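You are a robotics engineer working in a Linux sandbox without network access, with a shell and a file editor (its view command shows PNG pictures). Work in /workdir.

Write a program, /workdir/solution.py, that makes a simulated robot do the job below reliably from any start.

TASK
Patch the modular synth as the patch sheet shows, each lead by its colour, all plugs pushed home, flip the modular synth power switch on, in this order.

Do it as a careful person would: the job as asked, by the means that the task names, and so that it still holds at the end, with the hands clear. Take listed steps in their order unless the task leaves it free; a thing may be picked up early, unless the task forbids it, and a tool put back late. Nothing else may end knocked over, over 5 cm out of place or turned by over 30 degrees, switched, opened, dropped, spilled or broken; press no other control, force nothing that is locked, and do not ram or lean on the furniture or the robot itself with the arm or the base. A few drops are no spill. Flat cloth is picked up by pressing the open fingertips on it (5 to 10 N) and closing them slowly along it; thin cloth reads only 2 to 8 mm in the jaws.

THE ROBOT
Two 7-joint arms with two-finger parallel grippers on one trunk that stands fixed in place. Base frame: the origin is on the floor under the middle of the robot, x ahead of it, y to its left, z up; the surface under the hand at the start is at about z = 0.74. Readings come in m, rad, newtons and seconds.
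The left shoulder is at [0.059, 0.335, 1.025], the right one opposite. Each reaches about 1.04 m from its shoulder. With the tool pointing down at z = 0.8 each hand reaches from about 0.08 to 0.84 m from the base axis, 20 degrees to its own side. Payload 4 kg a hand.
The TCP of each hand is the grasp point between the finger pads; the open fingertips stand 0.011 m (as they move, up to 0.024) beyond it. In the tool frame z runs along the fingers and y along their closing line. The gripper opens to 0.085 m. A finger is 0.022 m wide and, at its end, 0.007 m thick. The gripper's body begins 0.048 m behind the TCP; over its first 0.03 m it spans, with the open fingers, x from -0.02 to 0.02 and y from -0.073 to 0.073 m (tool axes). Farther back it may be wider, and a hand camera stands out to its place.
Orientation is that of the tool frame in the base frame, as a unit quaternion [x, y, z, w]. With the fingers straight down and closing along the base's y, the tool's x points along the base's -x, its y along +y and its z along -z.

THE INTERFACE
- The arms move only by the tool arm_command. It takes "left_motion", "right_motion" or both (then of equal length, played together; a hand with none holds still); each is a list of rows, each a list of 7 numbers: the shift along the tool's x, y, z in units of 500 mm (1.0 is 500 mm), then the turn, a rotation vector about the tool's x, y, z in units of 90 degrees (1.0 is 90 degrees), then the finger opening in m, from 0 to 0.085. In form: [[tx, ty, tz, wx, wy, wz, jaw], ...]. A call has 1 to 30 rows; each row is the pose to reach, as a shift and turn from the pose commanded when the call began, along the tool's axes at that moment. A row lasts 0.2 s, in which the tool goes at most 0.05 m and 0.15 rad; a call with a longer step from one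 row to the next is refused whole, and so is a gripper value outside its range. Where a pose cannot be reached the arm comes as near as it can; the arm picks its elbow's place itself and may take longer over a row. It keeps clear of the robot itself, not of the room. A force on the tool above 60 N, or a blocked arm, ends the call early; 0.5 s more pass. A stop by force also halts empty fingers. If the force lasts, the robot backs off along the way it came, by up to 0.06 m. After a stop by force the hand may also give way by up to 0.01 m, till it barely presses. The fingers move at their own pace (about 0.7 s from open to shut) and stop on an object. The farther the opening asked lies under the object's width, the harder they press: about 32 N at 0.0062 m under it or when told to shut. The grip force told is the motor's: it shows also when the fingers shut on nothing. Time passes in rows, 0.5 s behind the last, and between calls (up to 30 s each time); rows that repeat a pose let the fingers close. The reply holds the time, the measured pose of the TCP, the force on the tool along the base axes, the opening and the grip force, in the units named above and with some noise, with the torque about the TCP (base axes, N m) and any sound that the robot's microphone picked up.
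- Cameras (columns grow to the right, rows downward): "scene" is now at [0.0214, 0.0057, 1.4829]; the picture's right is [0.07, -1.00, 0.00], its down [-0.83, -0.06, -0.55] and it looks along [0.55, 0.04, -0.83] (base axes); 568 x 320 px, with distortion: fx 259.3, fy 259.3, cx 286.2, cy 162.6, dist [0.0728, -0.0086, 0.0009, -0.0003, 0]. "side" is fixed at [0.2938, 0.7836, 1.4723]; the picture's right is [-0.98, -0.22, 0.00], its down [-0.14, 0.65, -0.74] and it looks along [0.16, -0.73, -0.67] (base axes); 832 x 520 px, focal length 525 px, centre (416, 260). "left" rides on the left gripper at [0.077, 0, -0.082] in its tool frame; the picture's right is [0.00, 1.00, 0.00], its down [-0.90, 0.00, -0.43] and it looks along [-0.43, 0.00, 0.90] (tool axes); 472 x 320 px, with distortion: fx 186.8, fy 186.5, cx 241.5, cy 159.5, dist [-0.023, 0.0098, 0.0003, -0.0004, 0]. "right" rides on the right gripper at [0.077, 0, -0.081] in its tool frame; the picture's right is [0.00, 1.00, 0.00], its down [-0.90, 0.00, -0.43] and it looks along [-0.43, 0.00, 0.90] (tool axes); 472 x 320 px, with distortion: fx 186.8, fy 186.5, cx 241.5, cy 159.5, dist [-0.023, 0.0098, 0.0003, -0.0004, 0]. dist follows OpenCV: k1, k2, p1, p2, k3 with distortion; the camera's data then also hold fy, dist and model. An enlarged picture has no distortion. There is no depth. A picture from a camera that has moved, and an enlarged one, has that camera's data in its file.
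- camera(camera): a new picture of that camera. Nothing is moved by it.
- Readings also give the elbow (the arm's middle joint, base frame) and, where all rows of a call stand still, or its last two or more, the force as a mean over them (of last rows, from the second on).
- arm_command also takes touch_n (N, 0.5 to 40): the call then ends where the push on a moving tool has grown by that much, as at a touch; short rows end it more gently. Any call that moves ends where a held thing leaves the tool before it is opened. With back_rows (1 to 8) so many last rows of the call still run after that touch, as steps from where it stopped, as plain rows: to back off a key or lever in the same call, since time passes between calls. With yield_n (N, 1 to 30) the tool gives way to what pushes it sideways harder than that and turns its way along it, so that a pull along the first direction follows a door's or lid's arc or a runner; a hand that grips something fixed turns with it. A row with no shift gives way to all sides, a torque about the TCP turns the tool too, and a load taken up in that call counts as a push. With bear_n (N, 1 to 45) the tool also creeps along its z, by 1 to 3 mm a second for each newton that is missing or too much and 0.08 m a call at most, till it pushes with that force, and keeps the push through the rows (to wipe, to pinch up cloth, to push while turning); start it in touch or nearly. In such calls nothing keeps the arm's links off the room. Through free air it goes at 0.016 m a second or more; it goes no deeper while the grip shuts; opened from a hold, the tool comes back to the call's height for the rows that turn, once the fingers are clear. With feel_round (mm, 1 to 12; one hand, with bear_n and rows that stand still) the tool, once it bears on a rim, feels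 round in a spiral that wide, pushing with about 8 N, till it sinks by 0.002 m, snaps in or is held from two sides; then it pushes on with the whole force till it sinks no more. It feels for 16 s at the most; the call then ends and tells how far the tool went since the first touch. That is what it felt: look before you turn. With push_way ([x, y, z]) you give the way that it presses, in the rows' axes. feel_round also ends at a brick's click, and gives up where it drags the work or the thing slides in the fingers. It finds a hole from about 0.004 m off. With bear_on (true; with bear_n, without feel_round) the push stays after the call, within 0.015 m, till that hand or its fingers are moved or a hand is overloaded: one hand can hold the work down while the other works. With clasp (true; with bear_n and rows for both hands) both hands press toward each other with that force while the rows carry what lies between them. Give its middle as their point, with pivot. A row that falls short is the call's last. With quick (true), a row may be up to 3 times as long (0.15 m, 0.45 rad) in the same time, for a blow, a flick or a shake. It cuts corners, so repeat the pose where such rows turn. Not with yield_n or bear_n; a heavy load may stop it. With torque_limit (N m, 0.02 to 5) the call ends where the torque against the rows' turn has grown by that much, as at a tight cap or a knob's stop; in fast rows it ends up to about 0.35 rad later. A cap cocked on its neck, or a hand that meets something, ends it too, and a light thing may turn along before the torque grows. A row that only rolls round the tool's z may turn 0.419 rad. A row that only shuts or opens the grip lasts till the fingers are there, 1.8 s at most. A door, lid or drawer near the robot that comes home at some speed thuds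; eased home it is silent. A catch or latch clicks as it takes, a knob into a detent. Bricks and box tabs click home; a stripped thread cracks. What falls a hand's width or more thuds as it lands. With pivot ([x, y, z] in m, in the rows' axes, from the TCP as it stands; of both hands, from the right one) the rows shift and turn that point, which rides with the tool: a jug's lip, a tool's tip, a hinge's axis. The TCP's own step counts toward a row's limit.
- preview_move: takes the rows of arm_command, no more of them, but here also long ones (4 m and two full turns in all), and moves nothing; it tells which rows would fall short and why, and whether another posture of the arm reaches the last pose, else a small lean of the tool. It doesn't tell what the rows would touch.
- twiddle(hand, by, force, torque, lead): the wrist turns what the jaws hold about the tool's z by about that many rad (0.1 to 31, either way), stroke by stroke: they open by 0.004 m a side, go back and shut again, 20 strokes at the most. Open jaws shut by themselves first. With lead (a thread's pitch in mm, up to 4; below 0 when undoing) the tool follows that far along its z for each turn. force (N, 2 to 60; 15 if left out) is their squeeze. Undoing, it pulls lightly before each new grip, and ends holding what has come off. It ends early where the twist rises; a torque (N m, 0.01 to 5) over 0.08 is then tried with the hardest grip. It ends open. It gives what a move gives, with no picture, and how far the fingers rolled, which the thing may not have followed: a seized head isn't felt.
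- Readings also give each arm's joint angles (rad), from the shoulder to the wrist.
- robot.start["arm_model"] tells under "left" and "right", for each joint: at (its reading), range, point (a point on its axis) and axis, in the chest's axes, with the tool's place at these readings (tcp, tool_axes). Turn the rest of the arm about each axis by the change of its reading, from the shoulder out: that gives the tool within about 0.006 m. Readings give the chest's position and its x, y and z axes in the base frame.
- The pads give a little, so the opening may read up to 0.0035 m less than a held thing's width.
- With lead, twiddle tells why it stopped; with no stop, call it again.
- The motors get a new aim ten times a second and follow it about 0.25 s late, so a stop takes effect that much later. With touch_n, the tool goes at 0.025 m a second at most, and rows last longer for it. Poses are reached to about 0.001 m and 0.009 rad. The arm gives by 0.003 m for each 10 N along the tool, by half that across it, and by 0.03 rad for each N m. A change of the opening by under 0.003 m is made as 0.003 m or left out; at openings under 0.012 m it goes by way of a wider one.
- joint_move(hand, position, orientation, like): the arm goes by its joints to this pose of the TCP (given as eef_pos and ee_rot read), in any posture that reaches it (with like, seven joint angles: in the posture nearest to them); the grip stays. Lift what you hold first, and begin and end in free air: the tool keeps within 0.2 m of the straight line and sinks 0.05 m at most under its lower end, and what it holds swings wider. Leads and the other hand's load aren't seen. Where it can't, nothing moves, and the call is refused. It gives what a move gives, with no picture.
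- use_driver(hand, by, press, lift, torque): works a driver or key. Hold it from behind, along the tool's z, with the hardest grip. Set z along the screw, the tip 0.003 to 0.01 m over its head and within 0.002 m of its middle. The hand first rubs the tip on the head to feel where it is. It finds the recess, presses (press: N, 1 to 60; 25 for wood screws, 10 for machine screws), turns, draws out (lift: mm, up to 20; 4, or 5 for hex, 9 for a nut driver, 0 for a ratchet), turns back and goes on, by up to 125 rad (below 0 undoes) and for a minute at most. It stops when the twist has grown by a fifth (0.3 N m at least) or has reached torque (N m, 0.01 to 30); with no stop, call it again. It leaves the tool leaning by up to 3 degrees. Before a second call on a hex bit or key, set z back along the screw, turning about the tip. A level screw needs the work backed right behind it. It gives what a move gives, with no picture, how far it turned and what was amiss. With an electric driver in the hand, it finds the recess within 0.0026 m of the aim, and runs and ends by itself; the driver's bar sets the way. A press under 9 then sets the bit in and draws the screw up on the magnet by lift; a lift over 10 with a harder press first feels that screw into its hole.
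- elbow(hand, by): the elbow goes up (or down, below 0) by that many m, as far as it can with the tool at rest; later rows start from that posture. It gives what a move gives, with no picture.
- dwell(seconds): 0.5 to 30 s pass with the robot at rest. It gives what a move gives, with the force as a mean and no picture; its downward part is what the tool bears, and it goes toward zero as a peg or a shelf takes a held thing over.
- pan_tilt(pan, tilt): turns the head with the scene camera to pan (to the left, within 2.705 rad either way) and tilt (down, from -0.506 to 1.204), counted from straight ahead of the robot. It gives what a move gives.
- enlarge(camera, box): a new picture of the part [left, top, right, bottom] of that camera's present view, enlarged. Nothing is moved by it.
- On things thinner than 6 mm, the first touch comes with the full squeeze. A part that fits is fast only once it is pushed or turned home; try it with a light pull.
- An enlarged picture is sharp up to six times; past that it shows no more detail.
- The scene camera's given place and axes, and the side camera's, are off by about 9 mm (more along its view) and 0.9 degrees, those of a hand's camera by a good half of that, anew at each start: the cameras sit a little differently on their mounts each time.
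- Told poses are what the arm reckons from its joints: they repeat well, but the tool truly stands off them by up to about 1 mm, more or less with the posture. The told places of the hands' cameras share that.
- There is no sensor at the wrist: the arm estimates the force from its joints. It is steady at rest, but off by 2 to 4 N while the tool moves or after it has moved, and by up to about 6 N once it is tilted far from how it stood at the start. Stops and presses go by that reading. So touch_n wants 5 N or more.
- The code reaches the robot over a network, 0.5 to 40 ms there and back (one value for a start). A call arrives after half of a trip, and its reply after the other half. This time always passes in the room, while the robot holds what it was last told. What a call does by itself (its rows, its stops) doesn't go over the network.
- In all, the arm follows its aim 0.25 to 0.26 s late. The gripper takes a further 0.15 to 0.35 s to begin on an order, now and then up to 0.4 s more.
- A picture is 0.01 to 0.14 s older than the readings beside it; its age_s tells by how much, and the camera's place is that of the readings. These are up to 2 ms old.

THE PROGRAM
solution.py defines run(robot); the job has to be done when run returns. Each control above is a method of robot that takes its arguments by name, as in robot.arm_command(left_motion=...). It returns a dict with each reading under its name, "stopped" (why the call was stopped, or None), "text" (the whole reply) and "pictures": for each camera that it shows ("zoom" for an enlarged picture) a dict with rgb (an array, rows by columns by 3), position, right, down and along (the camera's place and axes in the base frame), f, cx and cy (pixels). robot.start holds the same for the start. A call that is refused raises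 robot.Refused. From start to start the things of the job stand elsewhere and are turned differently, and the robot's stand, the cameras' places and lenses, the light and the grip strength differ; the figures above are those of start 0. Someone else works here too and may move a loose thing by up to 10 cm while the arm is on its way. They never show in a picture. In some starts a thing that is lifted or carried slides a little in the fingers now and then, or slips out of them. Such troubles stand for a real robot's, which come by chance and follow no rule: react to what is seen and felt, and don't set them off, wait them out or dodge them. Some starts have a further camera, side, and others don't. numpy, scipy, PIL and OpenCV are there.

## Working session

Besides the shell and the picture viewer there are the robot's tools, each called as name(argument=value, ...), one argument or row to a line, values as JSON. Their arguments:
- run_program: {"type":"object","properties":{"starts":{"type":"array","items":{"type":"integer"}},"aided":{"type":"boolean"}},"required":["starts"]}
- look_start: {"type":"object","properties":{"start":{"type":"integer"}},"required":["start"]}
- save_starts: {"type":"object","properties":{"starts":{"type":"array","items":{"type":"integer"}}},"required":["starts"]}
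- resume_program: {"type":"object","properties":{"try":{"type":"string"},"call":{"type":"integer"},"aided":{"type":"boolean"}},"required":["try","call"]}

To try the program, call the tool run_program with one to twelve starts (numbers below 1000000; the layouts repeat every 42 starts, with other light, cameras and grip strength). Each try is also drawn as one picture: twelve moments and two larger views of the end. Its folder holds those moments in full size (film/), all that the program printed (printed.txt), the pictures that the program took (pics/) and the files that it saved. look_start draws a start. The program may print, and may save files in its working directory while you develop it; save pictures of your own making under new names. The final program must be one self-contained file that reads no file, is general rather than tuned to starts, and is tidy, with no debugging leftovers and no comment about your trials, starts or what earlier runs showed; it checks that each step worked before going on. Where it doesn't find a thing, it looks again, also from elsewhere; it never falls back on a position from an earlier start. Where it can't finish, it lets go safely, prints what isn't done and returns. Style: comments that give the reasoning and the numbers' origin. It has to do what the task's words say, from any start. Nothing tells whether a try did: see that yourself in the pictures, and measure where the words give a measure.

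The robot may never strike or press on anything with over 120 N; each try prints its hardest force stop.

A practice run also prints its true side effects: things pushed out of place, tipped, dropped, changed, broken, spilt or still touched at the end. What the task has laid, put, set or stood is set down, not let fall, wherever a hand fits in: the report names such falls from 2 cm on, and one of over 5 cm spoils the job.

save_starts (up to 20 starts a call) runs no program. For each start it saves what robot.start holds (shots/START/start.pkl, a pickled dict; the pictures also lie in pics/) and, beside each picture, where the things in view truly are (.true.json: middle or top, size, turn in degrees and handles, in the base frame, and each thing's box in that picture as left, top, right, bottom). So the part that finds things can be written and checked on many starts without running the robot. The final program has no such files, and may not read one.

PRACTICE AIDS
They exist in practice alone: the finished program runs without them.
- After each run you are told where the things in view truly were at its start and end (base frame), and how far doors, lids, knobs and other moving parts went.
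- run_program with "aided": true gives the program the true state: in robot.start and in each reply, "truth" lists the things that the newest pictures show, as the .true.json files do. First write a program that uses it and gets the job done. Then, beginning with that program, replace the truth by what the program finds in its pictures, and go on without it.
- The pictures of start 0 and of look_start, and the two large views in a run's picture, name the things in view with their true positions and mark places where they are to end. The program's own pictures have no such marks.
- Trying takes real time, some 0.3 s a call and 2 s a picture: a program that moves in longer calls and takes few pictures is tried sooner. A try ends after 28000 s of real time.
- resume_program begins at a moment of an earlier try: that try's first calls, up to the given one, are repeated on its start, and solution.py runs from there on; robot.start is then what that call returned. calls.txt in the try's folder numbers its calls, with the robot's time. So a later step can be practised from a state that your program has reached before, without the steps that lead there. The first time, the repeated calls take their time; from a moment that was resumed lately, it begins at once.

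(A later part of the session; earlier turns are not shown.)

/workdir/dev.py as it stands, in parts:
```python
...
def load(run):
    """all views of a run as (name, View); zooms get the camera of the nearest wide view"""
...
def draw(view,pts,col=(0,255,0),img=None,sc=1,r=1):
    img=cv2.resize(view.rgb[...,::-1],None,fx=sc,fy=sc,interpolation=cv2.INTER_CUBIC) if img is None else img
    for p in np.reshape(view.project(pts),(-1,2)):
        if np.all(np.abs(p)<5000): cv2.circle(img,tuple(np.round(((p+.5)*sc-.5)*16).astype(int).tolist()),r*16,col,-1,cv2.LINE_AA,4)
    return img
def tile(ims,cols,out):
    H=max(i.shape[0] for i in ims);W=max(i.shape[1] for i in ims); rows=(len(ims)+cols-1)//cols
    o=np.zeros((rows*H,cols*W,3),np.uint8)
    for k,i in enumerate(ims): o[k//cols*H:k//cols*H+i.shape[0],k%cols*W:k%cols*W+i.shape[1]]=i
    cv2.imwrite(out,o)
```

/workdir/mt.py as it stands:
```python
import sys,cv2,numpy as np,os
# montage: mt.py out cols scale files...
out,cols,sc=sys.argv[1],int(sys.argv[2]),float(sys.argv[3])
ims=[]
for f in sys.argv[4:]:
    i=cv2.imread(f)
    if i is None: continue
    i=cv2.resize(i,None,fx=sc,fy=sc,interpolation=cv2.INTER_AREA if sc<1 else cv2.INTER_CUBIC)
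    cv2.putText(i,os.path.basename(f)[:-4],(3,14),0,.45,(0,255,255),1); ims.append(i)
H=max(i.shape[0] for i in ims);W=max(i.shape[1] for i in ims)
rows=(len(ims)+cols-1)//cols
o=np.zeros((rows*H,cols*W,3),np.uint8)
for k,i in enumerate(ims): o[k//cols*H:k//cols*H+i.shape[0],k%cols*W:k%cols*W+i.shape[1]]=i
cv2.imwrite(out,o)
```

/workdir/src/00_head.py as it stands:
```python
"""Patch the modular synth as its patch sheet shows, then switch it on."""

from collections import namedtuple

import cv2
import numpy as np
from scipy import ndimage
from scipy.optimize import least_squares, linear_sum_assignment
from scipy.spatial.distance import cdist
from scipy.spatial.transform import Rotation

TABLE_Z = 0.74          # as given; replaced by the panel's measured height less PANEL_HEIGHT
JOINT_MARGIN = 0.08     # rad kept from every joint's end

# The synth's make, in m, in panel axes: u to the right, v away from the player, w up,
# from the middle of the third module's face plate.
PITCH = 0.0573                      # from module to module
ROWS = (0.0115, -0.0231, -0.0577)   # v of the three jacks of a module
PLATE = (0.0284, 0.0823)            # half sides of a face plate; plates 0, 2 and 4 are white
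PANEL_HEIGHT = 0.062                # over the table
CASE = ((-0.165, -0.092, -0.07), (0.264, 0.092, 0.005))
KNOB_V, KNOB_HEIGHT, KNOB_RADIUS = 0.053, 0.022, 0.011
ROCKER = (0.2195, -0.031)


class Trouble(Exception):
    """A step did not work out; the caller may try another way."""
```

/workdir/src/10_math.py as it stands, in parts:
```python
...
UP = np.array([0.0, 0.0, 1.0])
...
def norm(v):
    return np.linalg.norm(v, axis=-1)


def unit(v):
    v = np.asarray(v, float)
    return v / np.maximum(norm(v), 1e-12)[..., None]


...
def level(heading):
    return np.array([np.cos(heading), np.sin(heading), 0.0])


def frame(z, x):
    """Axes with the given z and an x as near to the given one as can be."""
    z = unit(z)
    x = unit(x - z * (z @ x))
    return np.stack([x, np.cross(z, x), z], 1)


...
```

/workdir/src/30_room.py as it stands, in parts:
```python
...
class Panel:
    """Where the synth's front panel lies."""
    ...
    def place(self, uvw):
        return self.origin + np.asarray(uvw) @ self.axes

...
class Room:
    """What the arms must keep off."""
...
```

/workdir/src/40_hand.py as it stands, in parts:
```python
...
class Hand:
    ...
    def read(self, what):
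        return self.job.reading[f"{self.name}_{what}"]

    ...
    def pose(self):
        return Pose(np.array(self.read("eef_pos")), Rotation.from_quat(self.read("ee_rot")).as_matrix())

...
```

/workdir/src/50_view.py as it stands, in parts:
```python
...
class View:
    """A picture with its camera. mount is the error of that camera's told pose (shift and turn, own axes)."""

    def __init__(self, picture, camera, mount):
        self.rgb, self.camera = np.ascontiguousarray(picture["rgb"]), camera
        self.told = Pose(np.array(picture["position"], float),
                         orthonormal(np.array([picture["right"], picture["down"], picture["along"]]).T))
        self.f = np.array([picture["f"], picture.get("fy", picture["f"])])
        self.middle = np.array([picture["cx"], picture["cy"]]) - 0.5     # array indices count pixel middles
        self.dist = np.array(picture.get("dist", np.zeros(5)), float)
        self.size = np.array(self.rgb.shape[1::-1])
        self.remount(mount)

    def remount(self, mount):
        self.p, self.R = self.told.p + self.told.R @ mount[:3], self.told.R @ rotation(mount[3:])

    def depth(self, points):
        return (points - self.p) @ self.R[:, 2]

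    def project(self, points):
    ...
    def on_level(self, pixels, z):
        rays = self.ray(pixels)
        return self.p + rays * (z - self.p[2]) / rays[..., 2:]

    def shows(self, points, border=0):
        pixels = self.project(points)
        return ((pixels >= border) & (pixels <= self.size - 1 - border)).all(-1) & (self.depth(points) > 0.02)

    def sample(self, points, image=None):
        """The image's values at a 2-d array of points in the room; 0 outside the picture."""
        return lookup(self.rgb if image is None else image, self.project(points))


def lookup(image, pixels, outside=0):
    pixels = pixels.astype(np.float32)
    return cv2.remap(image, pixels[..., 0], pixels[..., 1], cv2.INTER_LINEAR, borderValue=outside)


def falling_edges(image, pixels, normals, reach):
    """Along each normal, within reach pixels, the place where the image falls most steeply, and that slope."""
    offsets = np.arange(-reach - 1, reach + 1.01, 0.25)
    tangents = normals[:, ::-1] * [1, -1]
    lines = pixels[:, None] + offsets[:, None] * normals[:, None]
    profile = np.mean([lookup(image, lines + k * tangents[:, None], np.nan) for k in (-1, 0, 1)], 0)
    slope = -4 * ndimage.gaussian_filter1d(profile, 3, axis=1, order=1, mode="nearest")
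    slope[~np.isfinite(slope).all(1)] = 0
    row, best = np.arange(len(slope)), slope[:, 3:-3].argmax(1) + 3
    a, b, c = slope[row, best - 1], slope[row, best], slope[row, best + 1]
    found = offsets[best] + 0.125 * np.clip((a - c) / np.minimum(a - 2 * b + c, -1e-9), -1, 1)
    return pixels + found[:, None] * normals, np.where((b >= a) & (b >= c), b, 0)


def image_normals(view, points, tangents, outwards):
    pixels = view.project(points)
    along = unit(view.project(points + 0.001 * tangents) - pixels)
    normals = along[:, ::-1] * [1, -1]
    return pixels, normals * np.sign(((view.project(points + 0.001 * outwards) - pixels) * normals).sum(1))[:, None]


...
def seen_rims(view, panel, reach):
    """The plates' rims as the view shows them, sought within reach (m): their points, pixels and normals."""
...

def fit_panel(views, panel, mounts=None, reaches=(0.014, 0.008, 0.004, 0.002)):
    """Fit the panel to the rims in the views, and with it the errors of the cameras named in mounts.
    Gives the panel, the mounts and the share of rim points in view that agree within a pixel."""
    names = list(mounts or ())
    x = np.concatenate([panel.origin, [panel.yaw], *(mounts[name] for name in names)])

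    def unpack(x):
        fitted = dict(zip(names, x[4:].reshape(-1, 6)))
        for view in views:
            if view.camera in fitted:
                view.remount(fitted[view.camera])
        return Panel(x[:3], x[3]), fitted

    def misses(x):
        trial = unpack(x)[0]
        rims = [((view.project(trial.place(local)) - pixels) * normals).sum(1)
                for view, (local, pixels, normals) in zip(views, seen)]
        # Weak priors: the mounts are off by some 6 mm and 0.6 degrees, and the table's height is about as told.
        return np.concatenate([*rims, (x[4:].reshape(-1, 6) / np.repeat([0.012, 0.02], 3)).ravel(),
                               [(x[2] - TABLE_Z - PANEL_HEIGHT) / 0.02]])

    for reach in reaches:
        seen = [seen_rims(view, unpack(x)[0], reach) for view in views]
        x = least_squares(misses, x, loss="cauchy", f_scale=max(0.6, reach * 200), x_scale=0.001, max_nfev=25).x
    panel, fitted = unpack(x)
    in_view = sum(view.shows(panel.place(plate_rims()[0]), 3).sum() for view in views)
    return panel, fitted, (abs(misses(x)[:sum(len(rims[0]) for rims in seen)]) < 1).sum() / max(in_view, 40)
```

View /workdir/v/a.png

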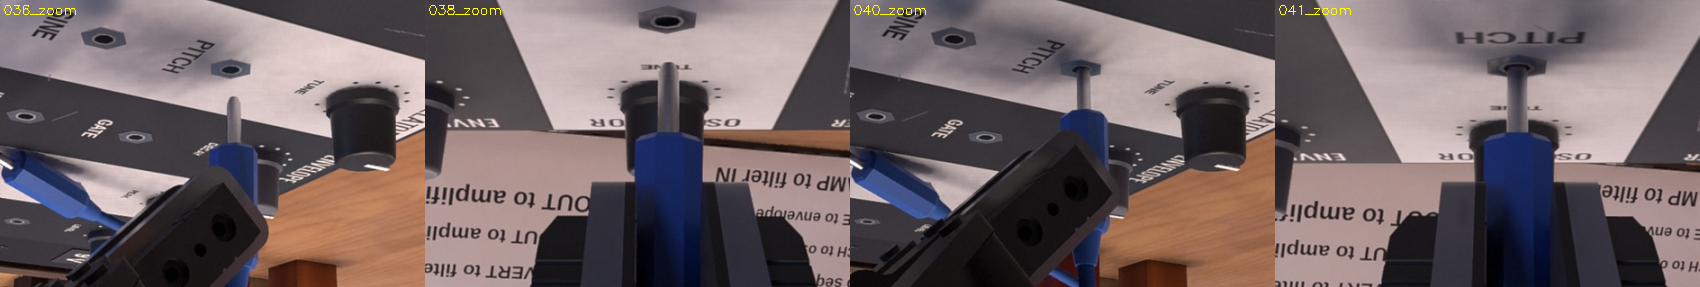

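```bash
cd /workdir && cat > t8.py <<'E'
from dev import *
import pickle
cal=pickle.load(open('cal.pkl','rb'))
ims=[]
for run,name in [('013_start19','038_zoom'),('013_start19','035_zoom')]:
    o,y,m,w=cal[run]; v=dict(load(run))[name]; v.remount(m[v.camera])
    c=v.on_level(np.array([[345.,58.]] if name=='038_zoom' else [[348.,232]]),.7455)[0]
    g=np.stack(np.broadcast_arrays(np.linspace(-.015,.015,300)[:,None],np.linspace(-.05,.04,900),0),-1)
    im=v.sample(c+g)[...,::-1].copy()
    for k in range(0,900,50): cv2.line(im,(k,0),(k,8 if k%100 else 16),(255,255,255))
    ims.append(im)
tile(ims,1,'v/a.png')
E
python t8.py; ls runs/008_start0/pics/*zoom.png | wc -l; python mt.py v/b.png 4 0.9 $(ls runs/008_start0/pics/*zoom.png | tail -8)
```

```text
11
```

View /workdir/v/a.png

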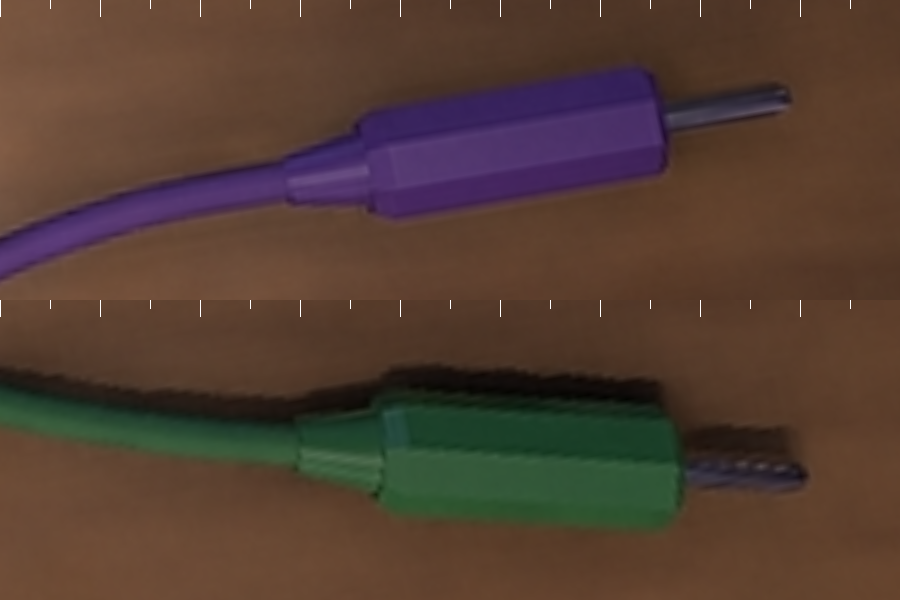

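View /workdir/v/b.png

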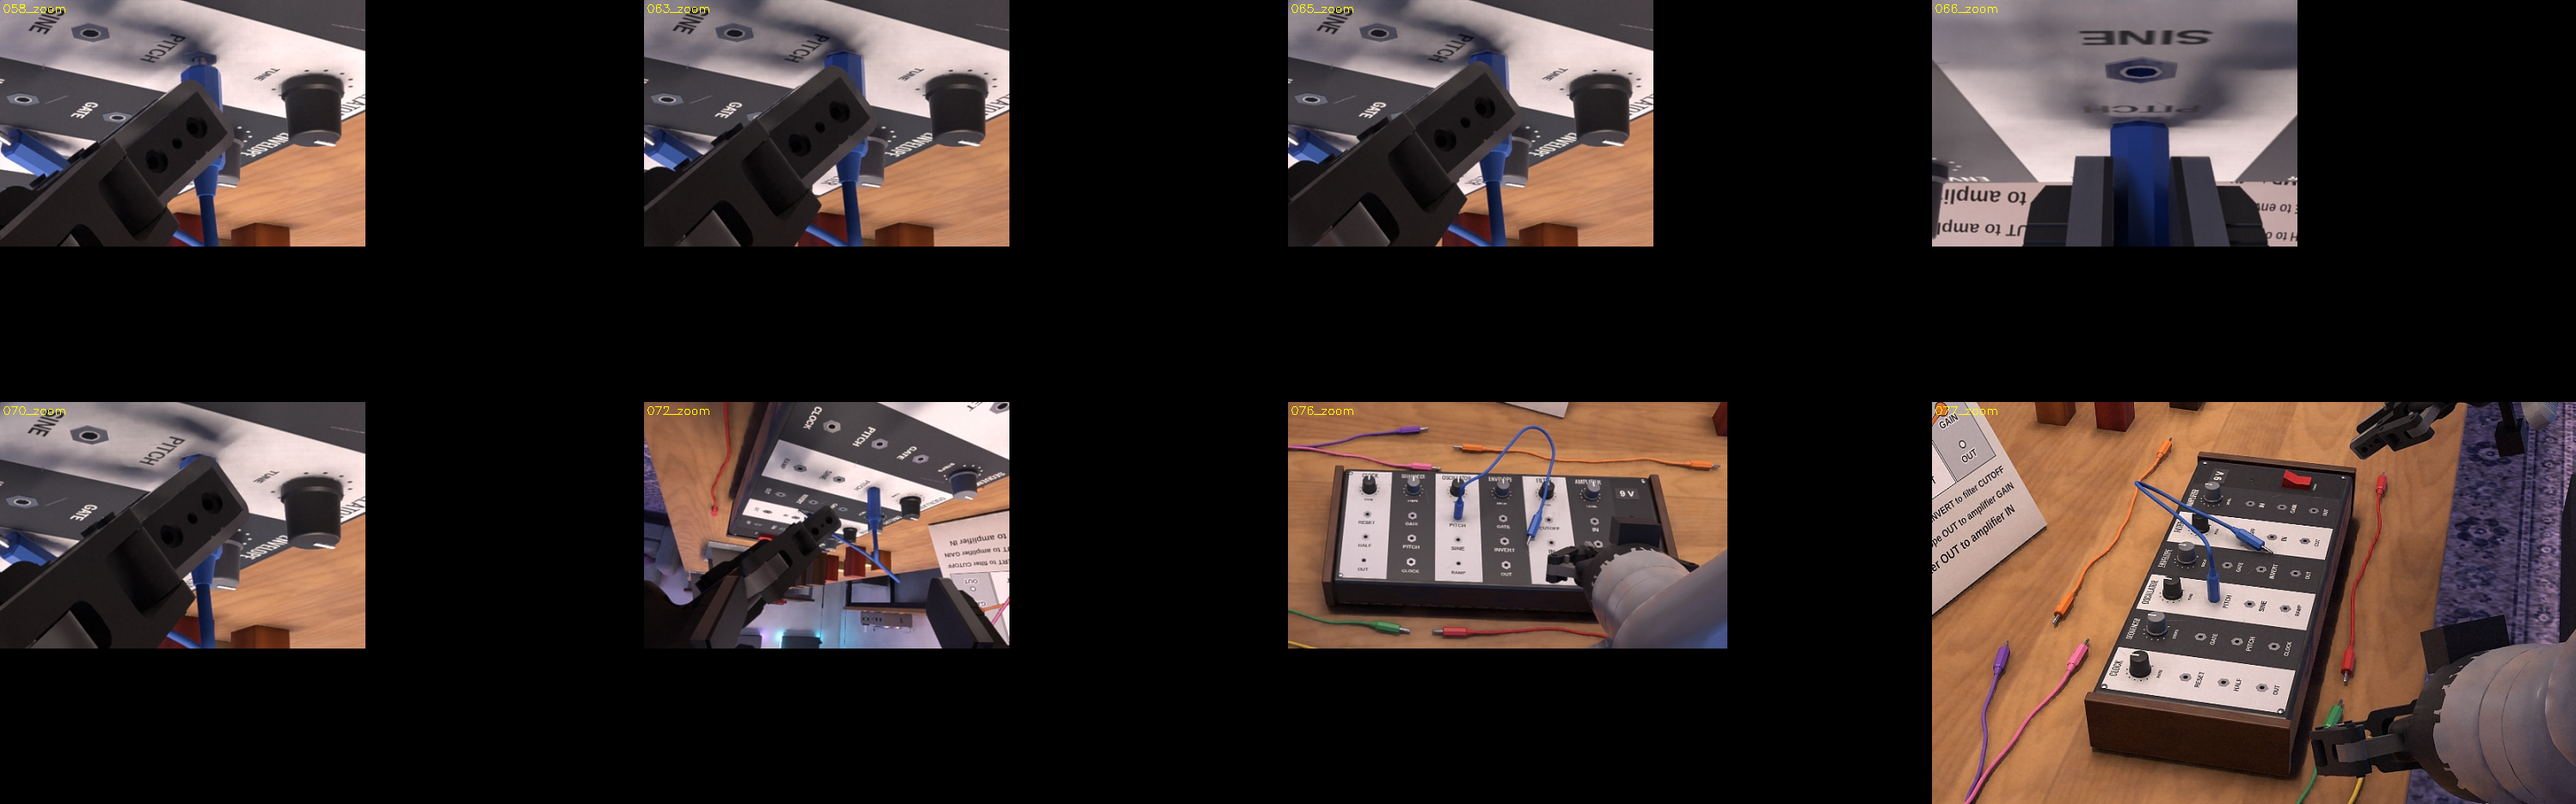

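```bash
cd /workdir && python - <<'E'
import re
p='src/00_head.py'; s=open(p).read()
s=s.replace("PANEL_HEIGHT = 0.062 ","PANEL_HEIGHT = 0.06  ")
s=s.replace('''

class Trouble''','''
# The patch sheet: A3, leaning back on its stand. Its drawing has the panel's 6 x 3 jacks on a regular grid,
# given here in shares of its width (from the left) and height (from below).
SHEET = (0.417, 0.297)
SHEET_LEAN = np.radians(30)
SHEET_COLUMNS = 0.107 + 0.1562 * np.arange(6)
SHEET_ROWS = 0.702 - 0.14 * np.arange(3)

# A plug, measured from its foot, where the pin leaves the eight-sided body.
PIN, BODY, RELIEF, PLUG_RADIUS = 0.014, 0.03, 0.008, 0.0056
CABLE = 0.29

# Tints (see View.tints) of the colours that leads come in, and of a wooden bench.
COLOURS = {"red": (0.76, 0.45), "orange": (0.42, 0.85), "yellow": (0.12, 0.8), "green": (-0.45, 0.1),
           "blue": (-0.33, -0.68), "purple": (0.26, -0.38), "pink": (0.48, 0.03)}
WOOD = (0.2, 0.37)


class Trouble''')
open(p,'w').write(s)

p='src/50_view.py'; s=open(p).read()
s=s.replace('''    """A picture with its camera. mount is the error of that camera's told pose (shift and turn, own axes)."""

    def __init__(self, picture, camera, mount):
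        self.rgb, self.camera = np.ascontiguousarray(picture["rgb"]), camera
''','''    """A picture with its camera. mount is the error of that camera's told pose (shift and turn, own axes),
    white the colour that it gives to the white face plates."""

    def __init__(self, picture, camera, mount, white=(200, 200, 200)):
        self.rgb, self.camera, self.white = np.ascontiguousarray(picture["rgb"]), camera, np.array(white, np.float32)
        self.masks = {}
''')
s=s.replace('''        return lookup(self.rgb if image is None else image, self.project(points))
''','''        return lookup(self.rgb if image is None else image, self.project(points))

    def tints(self, rgb):
        """Red against green and yellow against blue, as logarithms: free of brightness and colour cast."""
        r, g, b = np.moveaxis(np.log((rgb + np.float32(5)) / (self.white + 5)), -1, 0)
        return np.stack([(r - g) / 2 ** 0.5, (r + g - 2 * b) / 6 ** 0.5], -1)

    def mask(self, colour):
        """From 0 to 1 for each pixel: is it nearer to this colour than to any other, to wood and to grey?"""
        if colour not in self.masks:
            tints = self.tints(cv2.GaussianBlur(self.rgb.astype(np.float32), (0, 0), 0.7))
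            off = {name: tint_distance(tints, tint) for name, tint in {**COLOURS, "wood": WOOD}.items()}
            own = off.pop(colour)
            lead = np.minimum(np.min(list(off.values()), 0), norm(tints)) - own
            self.masks[colour] = (np.clip(0.5 + lead / 0.25, 0, 1) * np.clip(3 - own / 0.15, 0, 1)).astype(np.float32)
        return self.masks[colour]


def tint_distance(tints, tint):
    """Distance from a colour, which gloss may wash out and shade may deepen by a quarter."""
    tint = np.array(tint, np.float32)
    return norm(tints - np.clip(tints @ tint / (tint @ tint), 0.85, 1.25)[..., None] * tint)
''')
s=s.replace('''    pixels = pixels.astype(np.float32)
    return cv2.remap(image, pixels[..., 0], pixels[..., 1], cv2.INTER_LINEAR, borderValue=outside)
''','''    pixels = pixels.astype(np.float32)
    return np.concatenate([cv2.remap(image, part[..., 0], part[..., 1], cv2.INTER_LINEAR, borderValue=outside)
                           for part in np.array_split(pixels, len(pixels) // 30000 + 1)])     # OpenCV's limit on rows
''')
s=s.replace("reaches=(0.014, 0.008, 0.004, 0.002)","reaches=(0.022, 0.014, 0.008, 0.004, 0.002)")
open(p,'w').write(s)
E
cat > src/55_sheet.py <<'E'
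# ---------------------------------------------------------------- the patch sheet

def sheet_axes(yaw, lean=SHEET_LEAN):
    """Along the sheet, up its face and out of its face."""
    along, up = level(yaw - np.pi / 2), np.cos(lean) * UP + np.sin(lean) * level(yaw)
    return np.array([along, up, np.cross(along, up)])


def on_sheet(across, up):
    """Sheet coordinates of shares of its width and height."""
    return np.stack(np.broadcast_arrays((np.asarray(across) - 0.5) * SHEET[0], np.asarray(up) * SHEET[1], 0.0), -1)


def sheet_rims(count):
    shares = np.linspace(0.06, 0.94, count)
    rims = [on_sheet(0, shares), on_sheet(1, shares), on_sheet(shares, 0), on_sheet(shares, 1)]
    return np.concatenate(rims), np.repeat([(-1, 0, 0), (1, 0, 0), (0, -1, 0), (0, 1, 0)], count, 0)


def find_sheet(view, room):
    """Rough place of the sheet: a pale oblong of its size that stands on the table and faces the robot."""
    pale = np.log(cv2.dilate(view.rgb.min(2), np.ones((2, 2), np.uint8)) + np.float32(12))
    pale = cv2.GaussianBlur(pale, (0, 0), 1.0)
    local, outwards = sheet_rims(7)
    u, v = np.meshgrid(np.arange(-0.45, 0.55, 0.012), np.arange(0.1, 0.55, 0.012))
    feet = room.panel.place(np.c_[u.ravel(), v.ravel(), np.full(u.size, -PANEL_HEIGHT)])
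    best, found = -np.inf, None
    for yaw in room.panel.yaw + np.radians(np.arange(-32, 33, 4)):
        axes = sheet_axes(yaw)
        inside, outside = (view.sample(feet[:, None] + (local + d * outwards) @ axes, pale) for d in (-0.01, 0.014))
        score = (np.clip(inside - outside, -0.3, 0.5) + 0.3 * inside).mean(1)
        if score.max() > best:
            best, found = score.max(), (feet[score.argmax()], axes)
    return found


def fit_sheet(view, sheet):
    """Fit the sheet's place, yaw and lean to its rims."""
    local, outwards = sheet_rims(20)
    pale = view.rgb.min(2).astype(np.float32)
    first = x = np.r_[sheet[0], np.arctan2(sheet[1][0, 0], -sheet[1][0, 1]), SHEET_LEAN]

    def misses(x):
        rims = ((view.project(x[:3] + local @ sheet_axes(*x[3:])) - pixels) * normals).sum(1)
        return np.r_[rims[slope > 2], (x - first) / [0.05, 0.05, 0.01, 0.2, 0.05]]

    for reach in (0.02, 0.008, 0.003):
        axes = sheet_axes(*x[3:])
        points = x[:3] + local @ axes
        pixels, normals = image_normals(view, points, np.cross(outwards @ axes, axes[2]), outwards @ axes)
        pixels, slope = falling_edges(pale, pixels, normals, max(2.0, reach * view.f[0] / view.depth(x[:3])))
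        x = least_squares(misses, x, loss="cauchy", f_scale=max(1.0, reach * 200), x_scale=0.001).x
    return x[:3], sheet_axes(*x[3:])


def read_sheet(view, sheet):
    """{colour: its two jacks}, from the coloured discs (7 mm in radius) on the drawing's jacks.
    None unless each jack is plainly blank or coloured, and each colour turns up twice."""
    ring = np.array([0.0035 * level(a) for a in np.arange(8) * np.pi / 4] + [np.zeros(3)])
    jacks = [(c, r) for c in range(6) for r in range(3)]
    points = sheet[0] + np.array([on_sheet(SHEET_COLUMNS[c], SHEET_ROWS[r]) + ring for c, r in jacks]) @ sheet[1]
    if not view.shows(points).all():
        return None
    patch = {}
    for jack, tints in zip(jacks, view.tints(view.sample(points))):
        tint = np.median(tints, 0)
        if norm(tint) > 0.2:
            # Print is paler than the leads' plastic, so the hue alone decides.
            colour = max(COLOURS, key=lambda name: unit(COLOURS[name]) @ unit(tint))
            if np.median(norm(tints - tint)) > 0.12 or unit(COLOURS[colour]) @ unit(tint) < 0.95:
                return None
            patch.setdefault(colour, []).append(jack)
    return patch if patch and all(len(pair) == 2 for pair in patch.values()) else None


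E
cat > src/60_plug.py <<'E'
# ---------------------------------------------------------------- plugs

class Plug(namedtuple("Plug", "foot axis")):
    """A plug's foot and the way its pin points."""

    def at(self, along):
        return self.foot + along * self.axis

    def to_room(self, pose):
        return Plug(pose.p + pose.R @ self.foot, pose.R @ self.axis)

    def to_tool(self, pose):
        return Plug((self.foot - pose.p) @ pose.R, self.axis @ pose.R)


# Spots round a plug as (along, aside, weight), in mm: its colour fills the body and runs on into the cable,
# but lies neither beside the body nor round the pin.
PLUG_SPOTS = np.array([(t, s, 1 / 12) for t in (-3, -11, -19, -27) for s in (-3.3, 0, 3.3)]
                      + [(t, s, -1 / 8) for t in (-3, -11, -19, -27) for s in (-9, 9)]
                      + [(t, s, -0.1) for t in (5, 11) for s in (-3.5, 0, 3.5)]
                      + [(-34, 0, 0.1), (-40, 0, 0.1), (-41, -6.5, -0.1), (-41, 6.5, -0.1)])


def plug_scores(view, colour, middles, axes):
    """How well plugs with these middles (n) and axes (m) match the picture: (n, m), near 1 for a clear plug."""
    feet = middles[:, None] + axes * BODY / 2
    aside = unit(np.cross(axes, feet - view.p))
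    # Over a plug's length the lens is as good as linear.
    pixels = view.project(feet)
    along, aside = ((view.project(feet + 0.01 * way) - pixels) / 10 for way in (-axes, aside))
    spots = pixels[:, :, None] - PLUG_SPOTS[:, :1] * along[:, :, None] + PLUG_SPOTS[:, 1:2] * aside[:, :, None]
    return (lookup(view.mask(colour), spots.reshape(-1, len(PLUG_SPOTS), 2)) @ PLUG_SPOTS[:, 2]).reshape(feet.shape[:2])


def seek_plugs(views, colour, middles, axes, count=1):
    """The best few (score, plug) among these middles and axes; scores are means over the views that show the place."""
    shown = np.array([view.shows(middles) for view in views])
    hits = np.array([view.sample(middles[:, None], view.mask(colour))[:, 0] for view in views])
    weight = 1 / np.maximum(shown.sum(0), 1)
    keep = np.argsort(-hits.sum(0) * weight, kind="stable")[:6000]
    keep = keep[(hits.sum(0) * weight)[keep] > 0.3]
    if not len(keep):
        return []
    middles = middles[keep]
    scores = sum(plug_scores(view, colour, middles, axes) * seen[keep, None] for view, seen in zip(views, shown))
    scores *= weight[keep, None]
    best, found = scores.max(1), []
    while len(found) < count and best.max() > 0:
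        i = best.argmax()
        axis = axes[scores[i].argmax()]
        found.append((best[i], Plug(middles[i] + axis * BODY / 2, axis)))
        best = np.where(norm(middles - middles[i]) < 0.012, 0, best)
    return found


def plug_rims(view, plug):
    """Points on the plug's outline as this camera sees it, and the way out of the outline there."""
    sight = unit(plug.foot - view.p)
    aside = unit(np.cross(plug.axis, sight))
    over = np.cross(plug.axis, aside) * (-1 if plug.axis @ sight < 0 else 1)
    sides = [(t, PLUG_RADIUS) for t in np.linspace(-0.003, 0.004 - BODY, 12)]
    sides += [(-BODY - share * RELIEF, 0.0038 - share * 0.0013) for share in (0.3, 0.55, 0.8)] + [(-BODY - RELIEF - 0.002, 0.002)]
    rims = [(plug.at(t) + side * r * aside, side * aside) for t, r in sides for side in (-1, 1)]
    rims += [(plug.foot + side * s * aside + np.sqrt(0.005 ** 2 - s * s) * over, plug.axis)
             for s in (0.0024, 0.0029, 0.0034, 0.0039) for side in (-1, 1)]
    return np.array(rims).transpose(1, 0, 2)


def fit_plug(views, colour, plug, known=lambda plug: []):
    """Fit the plug to its outline in the views; known gives further misses, in units of their tolerance.
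    Gives the plug, the number of outline points that agree in each view, and how unsure its tip is (m)."""
    first = plug
    across = frame(plug.axis, np.array([0.3, 0.5, 0.8]))[:, :2]
    x = np.zeros(5)

    def unpack(x):
        return Plug(first.foot + x[:3], unit(first.axis + across @ x[3:] / BODY))

    def rim_misses(x):
        # In units of what an edge is good for: 0.2 mm and half a pixel.
        return [(((view.project(plug_rims(view, unpack(x))[0]) - pixels) * normals).sum(1) / (0.5 + 0.0002 * scale))[keep]
                for view, (pixels, normals, scale, keep) in zip(views, seen)]

    def misses(x):
        return np.concatenate([*rim_misses(x), known(unpack(x)), x / 0.02])

    for reach, slack in ((0.004, 5.0), (0.0025, 2.5), (0.0012, 1.0)):
        seen = []
        for view in views:
            points, outwards = plug_rims(view, unpack(x))
            scale = view.f[0] / view.depth(points).mean()
            pixels, normals = image_normals(view, points, np.cross(outwards, unit(points - view.p)), outwards)
            pixels, slope = falling_edges(view.mask(colour), pixels, normals, max(2.0, reach * scale))
            seen.append((pixels, normals, scale, slope > 0.05))
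        count = sum(keep.sum() for *_, keep in seen)

        def robust(x):
            miss = misses(x)
            miss[:count] = np.sign(miss[:count]) * slack * np.sqrt(np.log1p((miss[:count] / slack) ** 2))
            return miss

        fit = least_squares(robust, x, x_scale=0.001, diff_step=None, max_nfev=12)
        x = fit.x
    to_tip = np.c_[np.eye(3), across * PIN / BODY]
    # Errors along one edge go together, so the points count as about a ninth as many.
    unsure = 3 * np.sqrt(np.linalg.eigvalsh(to_tip @ np.linalg.inv(fit.jac.T @ fit.jac) @ to_tip.T).max())
    return unpack(x), [int((abs(miss) < 2).sum()) for miss in rim_misses(x)], unsure


def flat_axes(step=10):
    return np.array([level(a) for a in np.radians(np.arange(0, 360, step))])


def lattice(middle, half, step):
    """Points of a regular grid round the middle."""
    spans = [np.arange(-round(h / step), round(h / step) + 1) * step for h in half]
    return middle + np.stack(np.meshgrid(*spans), -1).reshape(-1, 3)


E
cat > t9.py <<'E'
from dev import *
import pickle
cal=pickle.load(open('cal.pkl','rb'))
stats={c:[] for c in COLOURS}
for run,(o,y,m,white) in cal.items():
    room=Room(); P=room.panel=Panel(o,y); s=run.split('start')[1]
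    V=[(n,v) for n,v in load(run) if not n.startswith('000')]
    for n,v in V: v.remount(m[v.camera]); v.white=np.float32(white[v.camera])
    t0=time.time()
    sh=find_sheet(V[0][1],room); sh2=fit_sheet(V[2][1],sh); patch=read_sheet(V[2][1],sh2)
    print(run,sh[0],sh2[0],round(time.time()-t0,1),patch and len(patch),patch and sorted(patch.items())[0])
    truth={}
    for f in glob.glob(f'shots/{s}/pics/*.true.json'):
        for t in json.load(open(f))['things']:
            if t['name'].endswith(' plug'): truth.setdefault(t['name'].split()[0],set()).add(tuple(t['centre']))
    Z=[v for n,v in V[3:] if 'zoom' in n]
    line=''
    for col in COLOURS:
        for v in Z:
            mid=v.on_level(v.size[None]/2,.7455)[0]
            for sc,pl in seek_plugs([v],col,lattice(mid,(.2,.3,0),.0025),flat_axes(),3):
                if sc<.4: continue
                pl,n,uns=fit_plug([v],col,pl,lambda p:[(p.foot[2]-.7455)/.0003,p.axis[2]/.02])
                c=pl.at(-.008); tint=np.median(v.tints(v.sample(np.array([[pl.at(t) for t in np.linspace(-.004,-.026,9)]]))[0]),0)
                e=min((c-t for t in truth[col]),key=norm)[:2]*1e3 if col in truth else None
                stats[col].append((run,v.camera,sc,n[0],uns*1e3,e,tint,P.local(c)))
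pickle.dump(stats,open('stats.pkl','wb'))
for col,L in stats.items():
    good=[l for l in L if l[2]>.7]
    T=np.array([l[6] for l in good])
    print(col,len(L),len(good),'tint',T.mean(0),T.std(0),'score',np.percentile([l[2] for l in L],[0,10,50]),'n',np.percentile([l[3] for l in good],[0,10,50]))
    for cam in('scene','left','right'):
        E=np.array([l[5] for l in good if l[5] is not None and l[1]==cam and norm(l[5])<15])
        if len(E): print('    ',cam,len(E),E.mean(0).round(1),E.std(0).round(1))
E
time python t9.py
```

```text
012_start0 [ 0.815  -0.0234  0.7398] [ 0.8143 -0.0151  0.7428] 0.3 7 ('blue', [(1, 1), (2, 0)])
012_start9 [0.7547 0.0469 0.7412] [0.749  0.0469 0.7445] 0.2 None None
013_start11 [0.6764 0.0009 0.7408] [0.6739 0.004  0.7441] 0.2 7 ('blue', [(1, 1), (2, 0)])
013_start18 [0.7938 0.0648 0.7395] [0.7929 0.0714 0.7424] 0.2 7 ('blue', [(1, 1), (2, 0)])
013_start19 [ 0.6946 -0.2164  0.7403] [ 0.688  -0.2136  0.7443] 0.2 7 ('blue', [(1, 1), (2, 0)])
013_start20 [ 0.8582 -0.1099  0.7394] [ 0.8557 -0.1053  0.7423] 0.2 7 ('blue', [(1, 1), (2, 0)])
013_start25 [0.7757 0.0962 0.7397] [0.7752 0.1055 0.7423] 0.2 7 ('blue', [(1, 1), (2, 0)])
013_start28 [0.6282 0.1286 0.7379] [0.6239 0.1325 0.7413] 0.2 7 ('blue', [(1, 1), (2, 0)])
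013_start34 [ 0.756  -0.0463  0.7398] [ 0.76   -0.0496  0.7435] 0.2 7 ('blue', [(1, 1), (2, 0)])
red 136 88 tint [0.634  0.3497] [0.1546 0.0932] score [0.4142 0.5997 0.7384] n [ 1.  11.4 20. ]
     scene 25 [0.8 4.7] [1.7 3.8]
     right 9 [-1.9  1.6] [1.9 0.7]
orange 74 59 tint [0.4004 0.725 ] [0.0812 0.1356] score [0.5379 0.654  0.8469] n [ 1. 11. 20.]
yellow 80 75 tint [0.1382 0.7282] [0.0365 0.1907] score [0.6633 0.7366 0.8447] n [ 1.   9.4 19. ]
     scene 27 [ 1.  -1.3] [1.7 6.3]
     left 11 [-0.2  2.7] [2.5 4.9]
green 101 79 tint [-0.4256  0.0891] [0.1293 0.0543] score [0.4643 0.5984 0.8459] n [ 1. 12. 23.]
     scene 25 [-0.2 -2. ] [1.9 4.4]
     left 14 [-2.1  1.2] [1.  4.5]
blue 131 84 tint [-0.2236 -0.5735] [0.1133 0.1528] score [0.4341 0.5281 0.7846] n [ 1.   8.3 21. ]
     scene 26 [1.3 4.5] [1.4 4.8]
     right 9 [-1.   0.4] [1.8 4.8]
purple 199 124 tint [ 0.1686 -0.4288] [0.1251 0.1141] score [0.4348 0.5964 0.7435] n [ 2.   9.3 17. ]
     scene 26 [-3.  -1.1] [3.1 5.7]
     left 12 [-1.9  2.4] [2.1 4.6]
pink 140 73 tint [0.4326 0.0436] [0.0982 0.1092] score [0.4031 0.4448 0.7307] n [ 2.  9. 20.]
real	1m27.724s
user	1m37.297s
sys	0m1.807s
```

```bash
cd /workdir && cat > t10.py <<'E'
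from dev import *
import pickle
cal=pickle.load(open('cal.pkl','rb'))
ims=[]
for run,names in [('013_start19',['007','010','035','059']),('012_start9',['007','010'])]:
    o,y,m,white=cal[run]
    for n,v in load(run):
        if n[:3] not in names: continue
        v.remount(m[v.camera]); v.white=np.float32(white[v.camera])
        im=v.rgb[...,::-1].copy(); mk=np.zeros_like(im,np.float32)
        for col,c in zip(COLOURS,[(0,0,255),(0,128,255),(0,255,255),(0,255,0),(255,0,0),(255,0,128),(200,150,255)]):
            mk+=v.mask(col)[...,None]*c
            mid=v.on_level(v.size[None]/2,.7455)[0]
            for sc,pl in seek_plugs([v],col,lattice(mid,(.2,.3,0),.0025),flat_axes(),3):
                if sc<.4: continue
                draw(v,np.array([pl.foot]),(255,0,255),im,r=2)
                pl,n_,uns=fit_plug([v],col,pl,lambda p:[(p.foot[2]-.7455)/.0003,p.axis[2]/.02])
                draw(v,plug_rims(v,pl)[0],(255,255,255),im)
                cv2.putText(im,f'{col[:2]}{sc:.2f} {n_[0]}',tuple(v.project(pl.foot).astype(int)+[-30,25]),0,.4,(255,255,0),1)
        ims+=[im,mk.clip(0,255).astype(np.uint8)]
tile([cv2.resize(i,None,fx=.75,fy=.75,interpolation=cv2.INTER_AREA) for i in ims],4,'v/a.png')
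E
python t10.py
```

```text
(no output)
```

View /workdir/v/a.png

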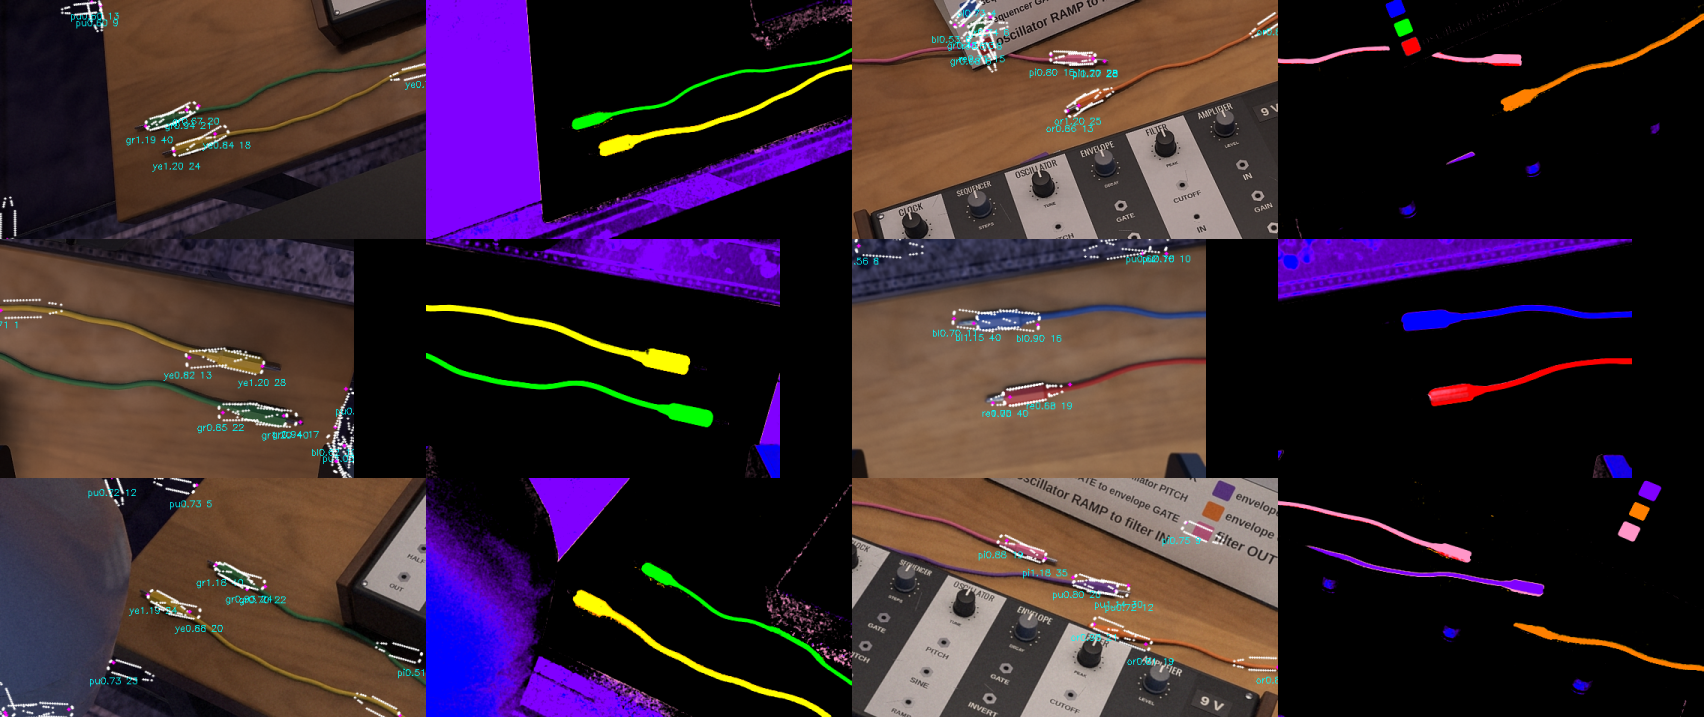

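```bash
cd /workdir && sed -i 's/best = np.where(norm(middles - middles\[i\]) < 0.012, 0, best)/best = np.where(norm(middles - middles[i]) < 0.025, 0, best)/' src/60_plug.py && python - <<'E'
from dev import *
stats=pickle.load(open('stats.pkl','rb'))
for col,L in stats.items():
    good=[l for l in L if l[2]>1.02]
    T=np.array([l[6] for l in good])
    print(col,len(good),'tint',np.median(T,0).round(2),T.std(0).round(2),'mid scores',sorted(round(l[2],2) for l in L if .9<l[2]<1.1),'n',np.percentile([l[3] for l in good],[0,10,50]))
    for cam in('scene','left','right'):
        E=np.array([l[5] for l in good if l[5] is not None and l[1]==cam and norm(l[5])<15])
        if len(E): print('    ',cam,len(E),E.mean(0).round(1),E.std(0).round(1))
cal=pickle.load(open('cal.pkl','rb'))
for run,(o,y,m,white) in cal.items():
    v=dict(load(run)); v=[x for n,x in v.items() if 'scene' in n][-1]; v.white=np.float32(white['scene'])
    rgb=cv2.GaussianBlur(v.rgb.astype(np.float32),(0,0),.7); t=v.tints(rgb); k=(t[...,1]<-.2)
    L=np.log((rgb+5)/(v.white+5)).mean(-1)
    w=v.mask('purple')>.5
    print(run,np.percentile(t[k],[5,50,95],axis=0).round(2).tolist(),np.percentile(L[k],[5,50,95]).round(1), 'wood',np.median(t[(t[...,1]>.2)],0).round(2))
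E
```

```text
red 18 tint [0.72 0.32] [0.12 0.05] mid scores [np.float64(0.92), np.float64(0.92), np.float64(0.93), np.float64(0.93), np.float64(0.94), np.float64(0.94), np.float64(0.94), np.float64(1.0), np.float64(1.0), np.float64(1.01), np.float64(1.02), np.float64(1.04), np.float64(1.06), np.float64(1.09), np.float64(1.1)] n [33.  37.7 40. ]
     scene 14 [0.8 4.1] [1.6 2.8]
     right 4 [-2.5  1.1] [1.6 0.5]
orange 20 tint [0.44 0.81] [0.04 0.1 ] mid scores [np.float64(0.9), np.float64(0.91), np.float64(0.92), np.float64(0.92), np.float64(0.92), np.float64(0.94), np.float64(0.98), np.float64(0.98), np.float64(1.03), np.float64(1.04), np.float64(1.06)] n [16.  19.6 33. ]
yellow 26 tint [0.12 0.76] [0.03 0.19] mid scores [np.float64(0.9), np.float64(0.94), np.float64(0.95), np.float64(0.95), np.float64(0.95), np.float64(0.98)] n [12. 24. 28.]
     scene 19 [ 0.6 -2.5] [1.6 2.2]
     left 7 [-1.3 -0.8] [1.4 1.3]
green 28 tint [-0.49  0.08] [0.12 0.04] mid scores [np.float64(0.9), np.float64(0.93), np.float64(0.94), np.float64(0.94), np.float64(0.95), np.float64(0.95), np.float64(0.95), np.float64(1.02)] n [28. 40. 40.]
     scene 19 [-0.5 -2.2] [1.5 3.2]
     left 9 [-2.2 -1. ] [1.1 0.9]
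blue 28 tint [-0.25 -0.63] [0.11 0.15] mid scores [np.float64(0.9), np.float64(0.91), np.float64(0.92), np.float64(0.92), np.float64(0.92), np.float64(0.93), np.float64(0.93), np.float64(0.94), np.float64(0.95), np.float64(0.95), np.float64(0.95), np.float64(0.95), np.float64(0.95), np.float64(0.95), np.float64(1.0), np.float64(1.03), np.float64(1.1)] n [ 5.  36.5 40. ]
     scene 18 [1.3 3.6] [1.1 3.2]
     right 8 [-1.6  2.1] [0.9 0.9]
purple 29 tint [ 0.32 -0.5 ] [0.1  0.09] mid scores [np.float64(0.9), np.float64(0.9), np.float64(0.91), np.float64(0.91), np.float64(0.92), np.float64(0.93), np.float64(0.93), np.float64(0.93), np.float64(0.94), np.float64(0.94), np.float64(0.94), np.float64(0.95), np.float64(0.95), np.float64(0.95), np.float64(0.95), np.float64(0.95), np.float64(0.95), np.float64(0.96), np.float64(0.99), np.float64(1.0), np.float64(1.01), np.float64(1.02), np.float64(1.03), np.float64(1.06), np.float64(1.06), np.float64(1.09)] n [ 2.  12.8 40. ]
     scene 16 [-3.6 -1.6] [2.4 3.3]
     left 8 [-1.8 -0.6] [1.2 0.8]
pink 23 tint [0.49 0.  ] [0.03 0.04] mid scores [np.float64(0.91), np.float64(0.91), np.float64(0.91), np.float64(0.91), np.float64(0.93), np.float64(0.94), np.float64(0.94), np.float64(0.97), np.float64(0.99), np.float64(1.01)] n [ 5. 28. 36.]
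012_start0 [[-0.12, -0.6], [0.05, -0.4], [0.12, -0.24]] [-2.5 -1.9 -0.8] wood [0.21 0.42]
012_start9 [[-0.18, -0.64], [0.04, -0.4], [0.27, -0.25]] [-2.6 -1.7 -0.6] wood [0.21 0.43]
013_start11 [[-0.17, -0.63], [0.01, -0.43], [0.11, -0.23]] [-2.6 -1.9 -0.7] wood [0.2  0.42]
013_start18 [[-0.13, -0.57], [0.05, -0.34], [0.14, -0.21]] [-2.5 -1.8 -0.6] wood [0.22 0.41]
013_start19 [[-0.12, -0.52], [0.06, -0.35], [0.13, -0.22]] [-2.5 -1.4 -0.5] wood [0.21 0.43]
013_start20 [[-0.15, -0.69], [-0.0, -0.44], [0.08, -0.24]] [-2.6 -1.6 -0.8] wood [0.21 0.41]
013_start25 [[-0.1, -0.58], [0.05, -0.37], [0.15, -0.23]] [-2.5 -1.9 -0.8] wood [0.21 0.42]
013_start28 [[-0.17, -0.69], [0.02, -0.44], [0.12, -0.25]] [-2.7 -2.  -0.8] wood [0.21 0.42]
013_start34 [[-0.16, -0.53], [0.04, -0.33], [0.12, -0.21]] [-2.3 -1.6 -0.5] wood [0.22 0.41]
```

```bash
cd /workdir && python - <<'E'
p='src/00_head.py'; s=open(p).read()
a=s.index('# Tints (see'); b=s.index('\n\nclass Trouble')
s=s[:a]+'''# Tints (see View.tints) of the colours that leads come in, and of what lies behind them.
COLOURS = {"red": (0.74, 0.36), "orange": (0.44, 0.83), "yellow": (0.12, 0.8), "green": (-0.47, 0.08),
           "blue": (-0.29, -0.66), "purple": (0.31, -0.46), "pink": (0.49, 0.0)}
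BACKDROPS = {"wood": (0.21, 0.42), "dim room": (0.03, -0.36)}
'''+s[b:]
open(p,'w').write(s)
p='src/50_view.py'; s=open(p).read()
s=s.replace('{**COLOURS, "wood": WOOD}','{**COLOURS, **BACKDROPS}').replace("to any other, to wood and to grey?","to any other, to the backdrops and to grey?")
open(p,'w').write(s)
E
cat > t11.py <<'E'
from dev import *
cal=pickle.load(open('cal.pkl','rb'))
res=[]
for run,(o,y,m,white) in cal.items():
    P=Panel(o,y)
    V=[(n,v) for n,v in load(run) if not n.startswith('000')]
    views=[v for k,(n,v) in enumerate(V) if n.split('_')[1] in('left','right') and not (k+1<len(V) and 'zoom' in V[k+1][0])]
    for v in views: v.remount(m[v.camera])
    seen=[seen_rims(v,P,.002) for v in views]
    def f(x):
        T=Panel(x[:3],x[3]); out=[]
        for v,(l,px,nr) in zip(views,seen):
            v.remount(x[4:10] if v.camera=='left' else x[10:16])
            c=np.round(l[:,0]/PITCH/2)*2; du=l[:,0]-c*PITCH
            L=np.c_[c*x[16]+du*x[17]/PLATE[0],l[:,1]*x[18]/PLATE[1],l[:,2]]
            out.append(((v.project(T.place(L))-px)*nr).sum(1))
        return np.concatenate(out+[x[4:16]/np.tile(np.repeat([.012,.02],3),2)])
    r=least_squares(f,np.r_[o,y,m['left'],m['right'],PITCH,PLATE],loss='cauchy',f_scale=.5,x_scale=.001)
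    print(run,r.x[:4],(r.x[16:]*1e3).round(2),(r.x[4:16]*1e3).round(1)); res.append(r.x)
print(np.mean(res,0)[2:]*1e3)
E
python t11.py
```

```text
012_start0 [ 0.4998 -0.0469  0.8017  0.0183] [58.07 28.8  83.51] [ -5.1  -1.3  -7.4   6.8   0.  -11.3  -3.9  -0.3   3.8   1.7   4.5  -9.3]
012_start9 [ 0.5006  0.1873  0.8037 -0.0135] [58.08 28.74 83.5 ] [ 2.4  6.9  7.3  8.  -1.4 -6.8 -4.1  0.4  1.3 -0.9 -1.6  1.2]
013_start11 [0.4565 0.0177 0.8028 0.0053] [57.92 28.68 83.38] [ -3.9   1.9   1.9  -1.5 -12.2  -5.6   3.5   2.8  -6.    3.1   6.9  -2.5]
013_start18 [ 0.563   0.1217  0.8026 -0.0182] [58.02 28.71 83.49] [-1.7 -0.8 -6.  -3.2 -0.1 -8.5  2.2  0.2  4.9 -3.6 -1.3 -9.7]
013_start19 [ 0.3988 -0.0368  0.8025  0.026 ] [58.04 28.82 83.47] [  4.3   1.4  -9.4  12.   -2.5   0.2   4.   -3.1 -10.5  -3.7   4.5 -18.7]
013_start20 [ 0.6251 -0.0477  0.8025  0.0155] [58.07 28.71 83.31] [-6.5 -3.  -0.8  2.6 -2.8 -7.6  1.7 -0.7  4.9  6.4  3.2 -3.2]
013_start25 [ 0.5169  0.0286  0.8028 -0.0488] [57.99 28.86 83.5 ] [-0.9 -1.3 -8.  12.1  5.  -5.8  1.8 -2.7  6.4 -1.6  6.6  4. ]
013_start28 [ 0.4176  0.0863  0.8004 -0.0584] [57.93 28.69 83.42] [-0.4  2.7 -1.6  1.9 -7.1 -1.4  1.7 -1.4  1.5  2.9 -5.6 11. ]
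013_start34 [ 0.4664  0.0962  0.8018 -0.0186] [57.91 28.66 83.17] [ 3.4  1.4 -1.9 -6.5 -5.5 10.8  1.6 -5.1  1.2  0.7 -6.9 -7.2]
[802.3122 -10.2674  -0.9131   0.8924  -2.8739   3.5877  -2.9418  -3.9884   0.9211  -1.1088   0.836    0.5583   1.138   -3.8181  58.0023  28.7419
  83.4177]
```

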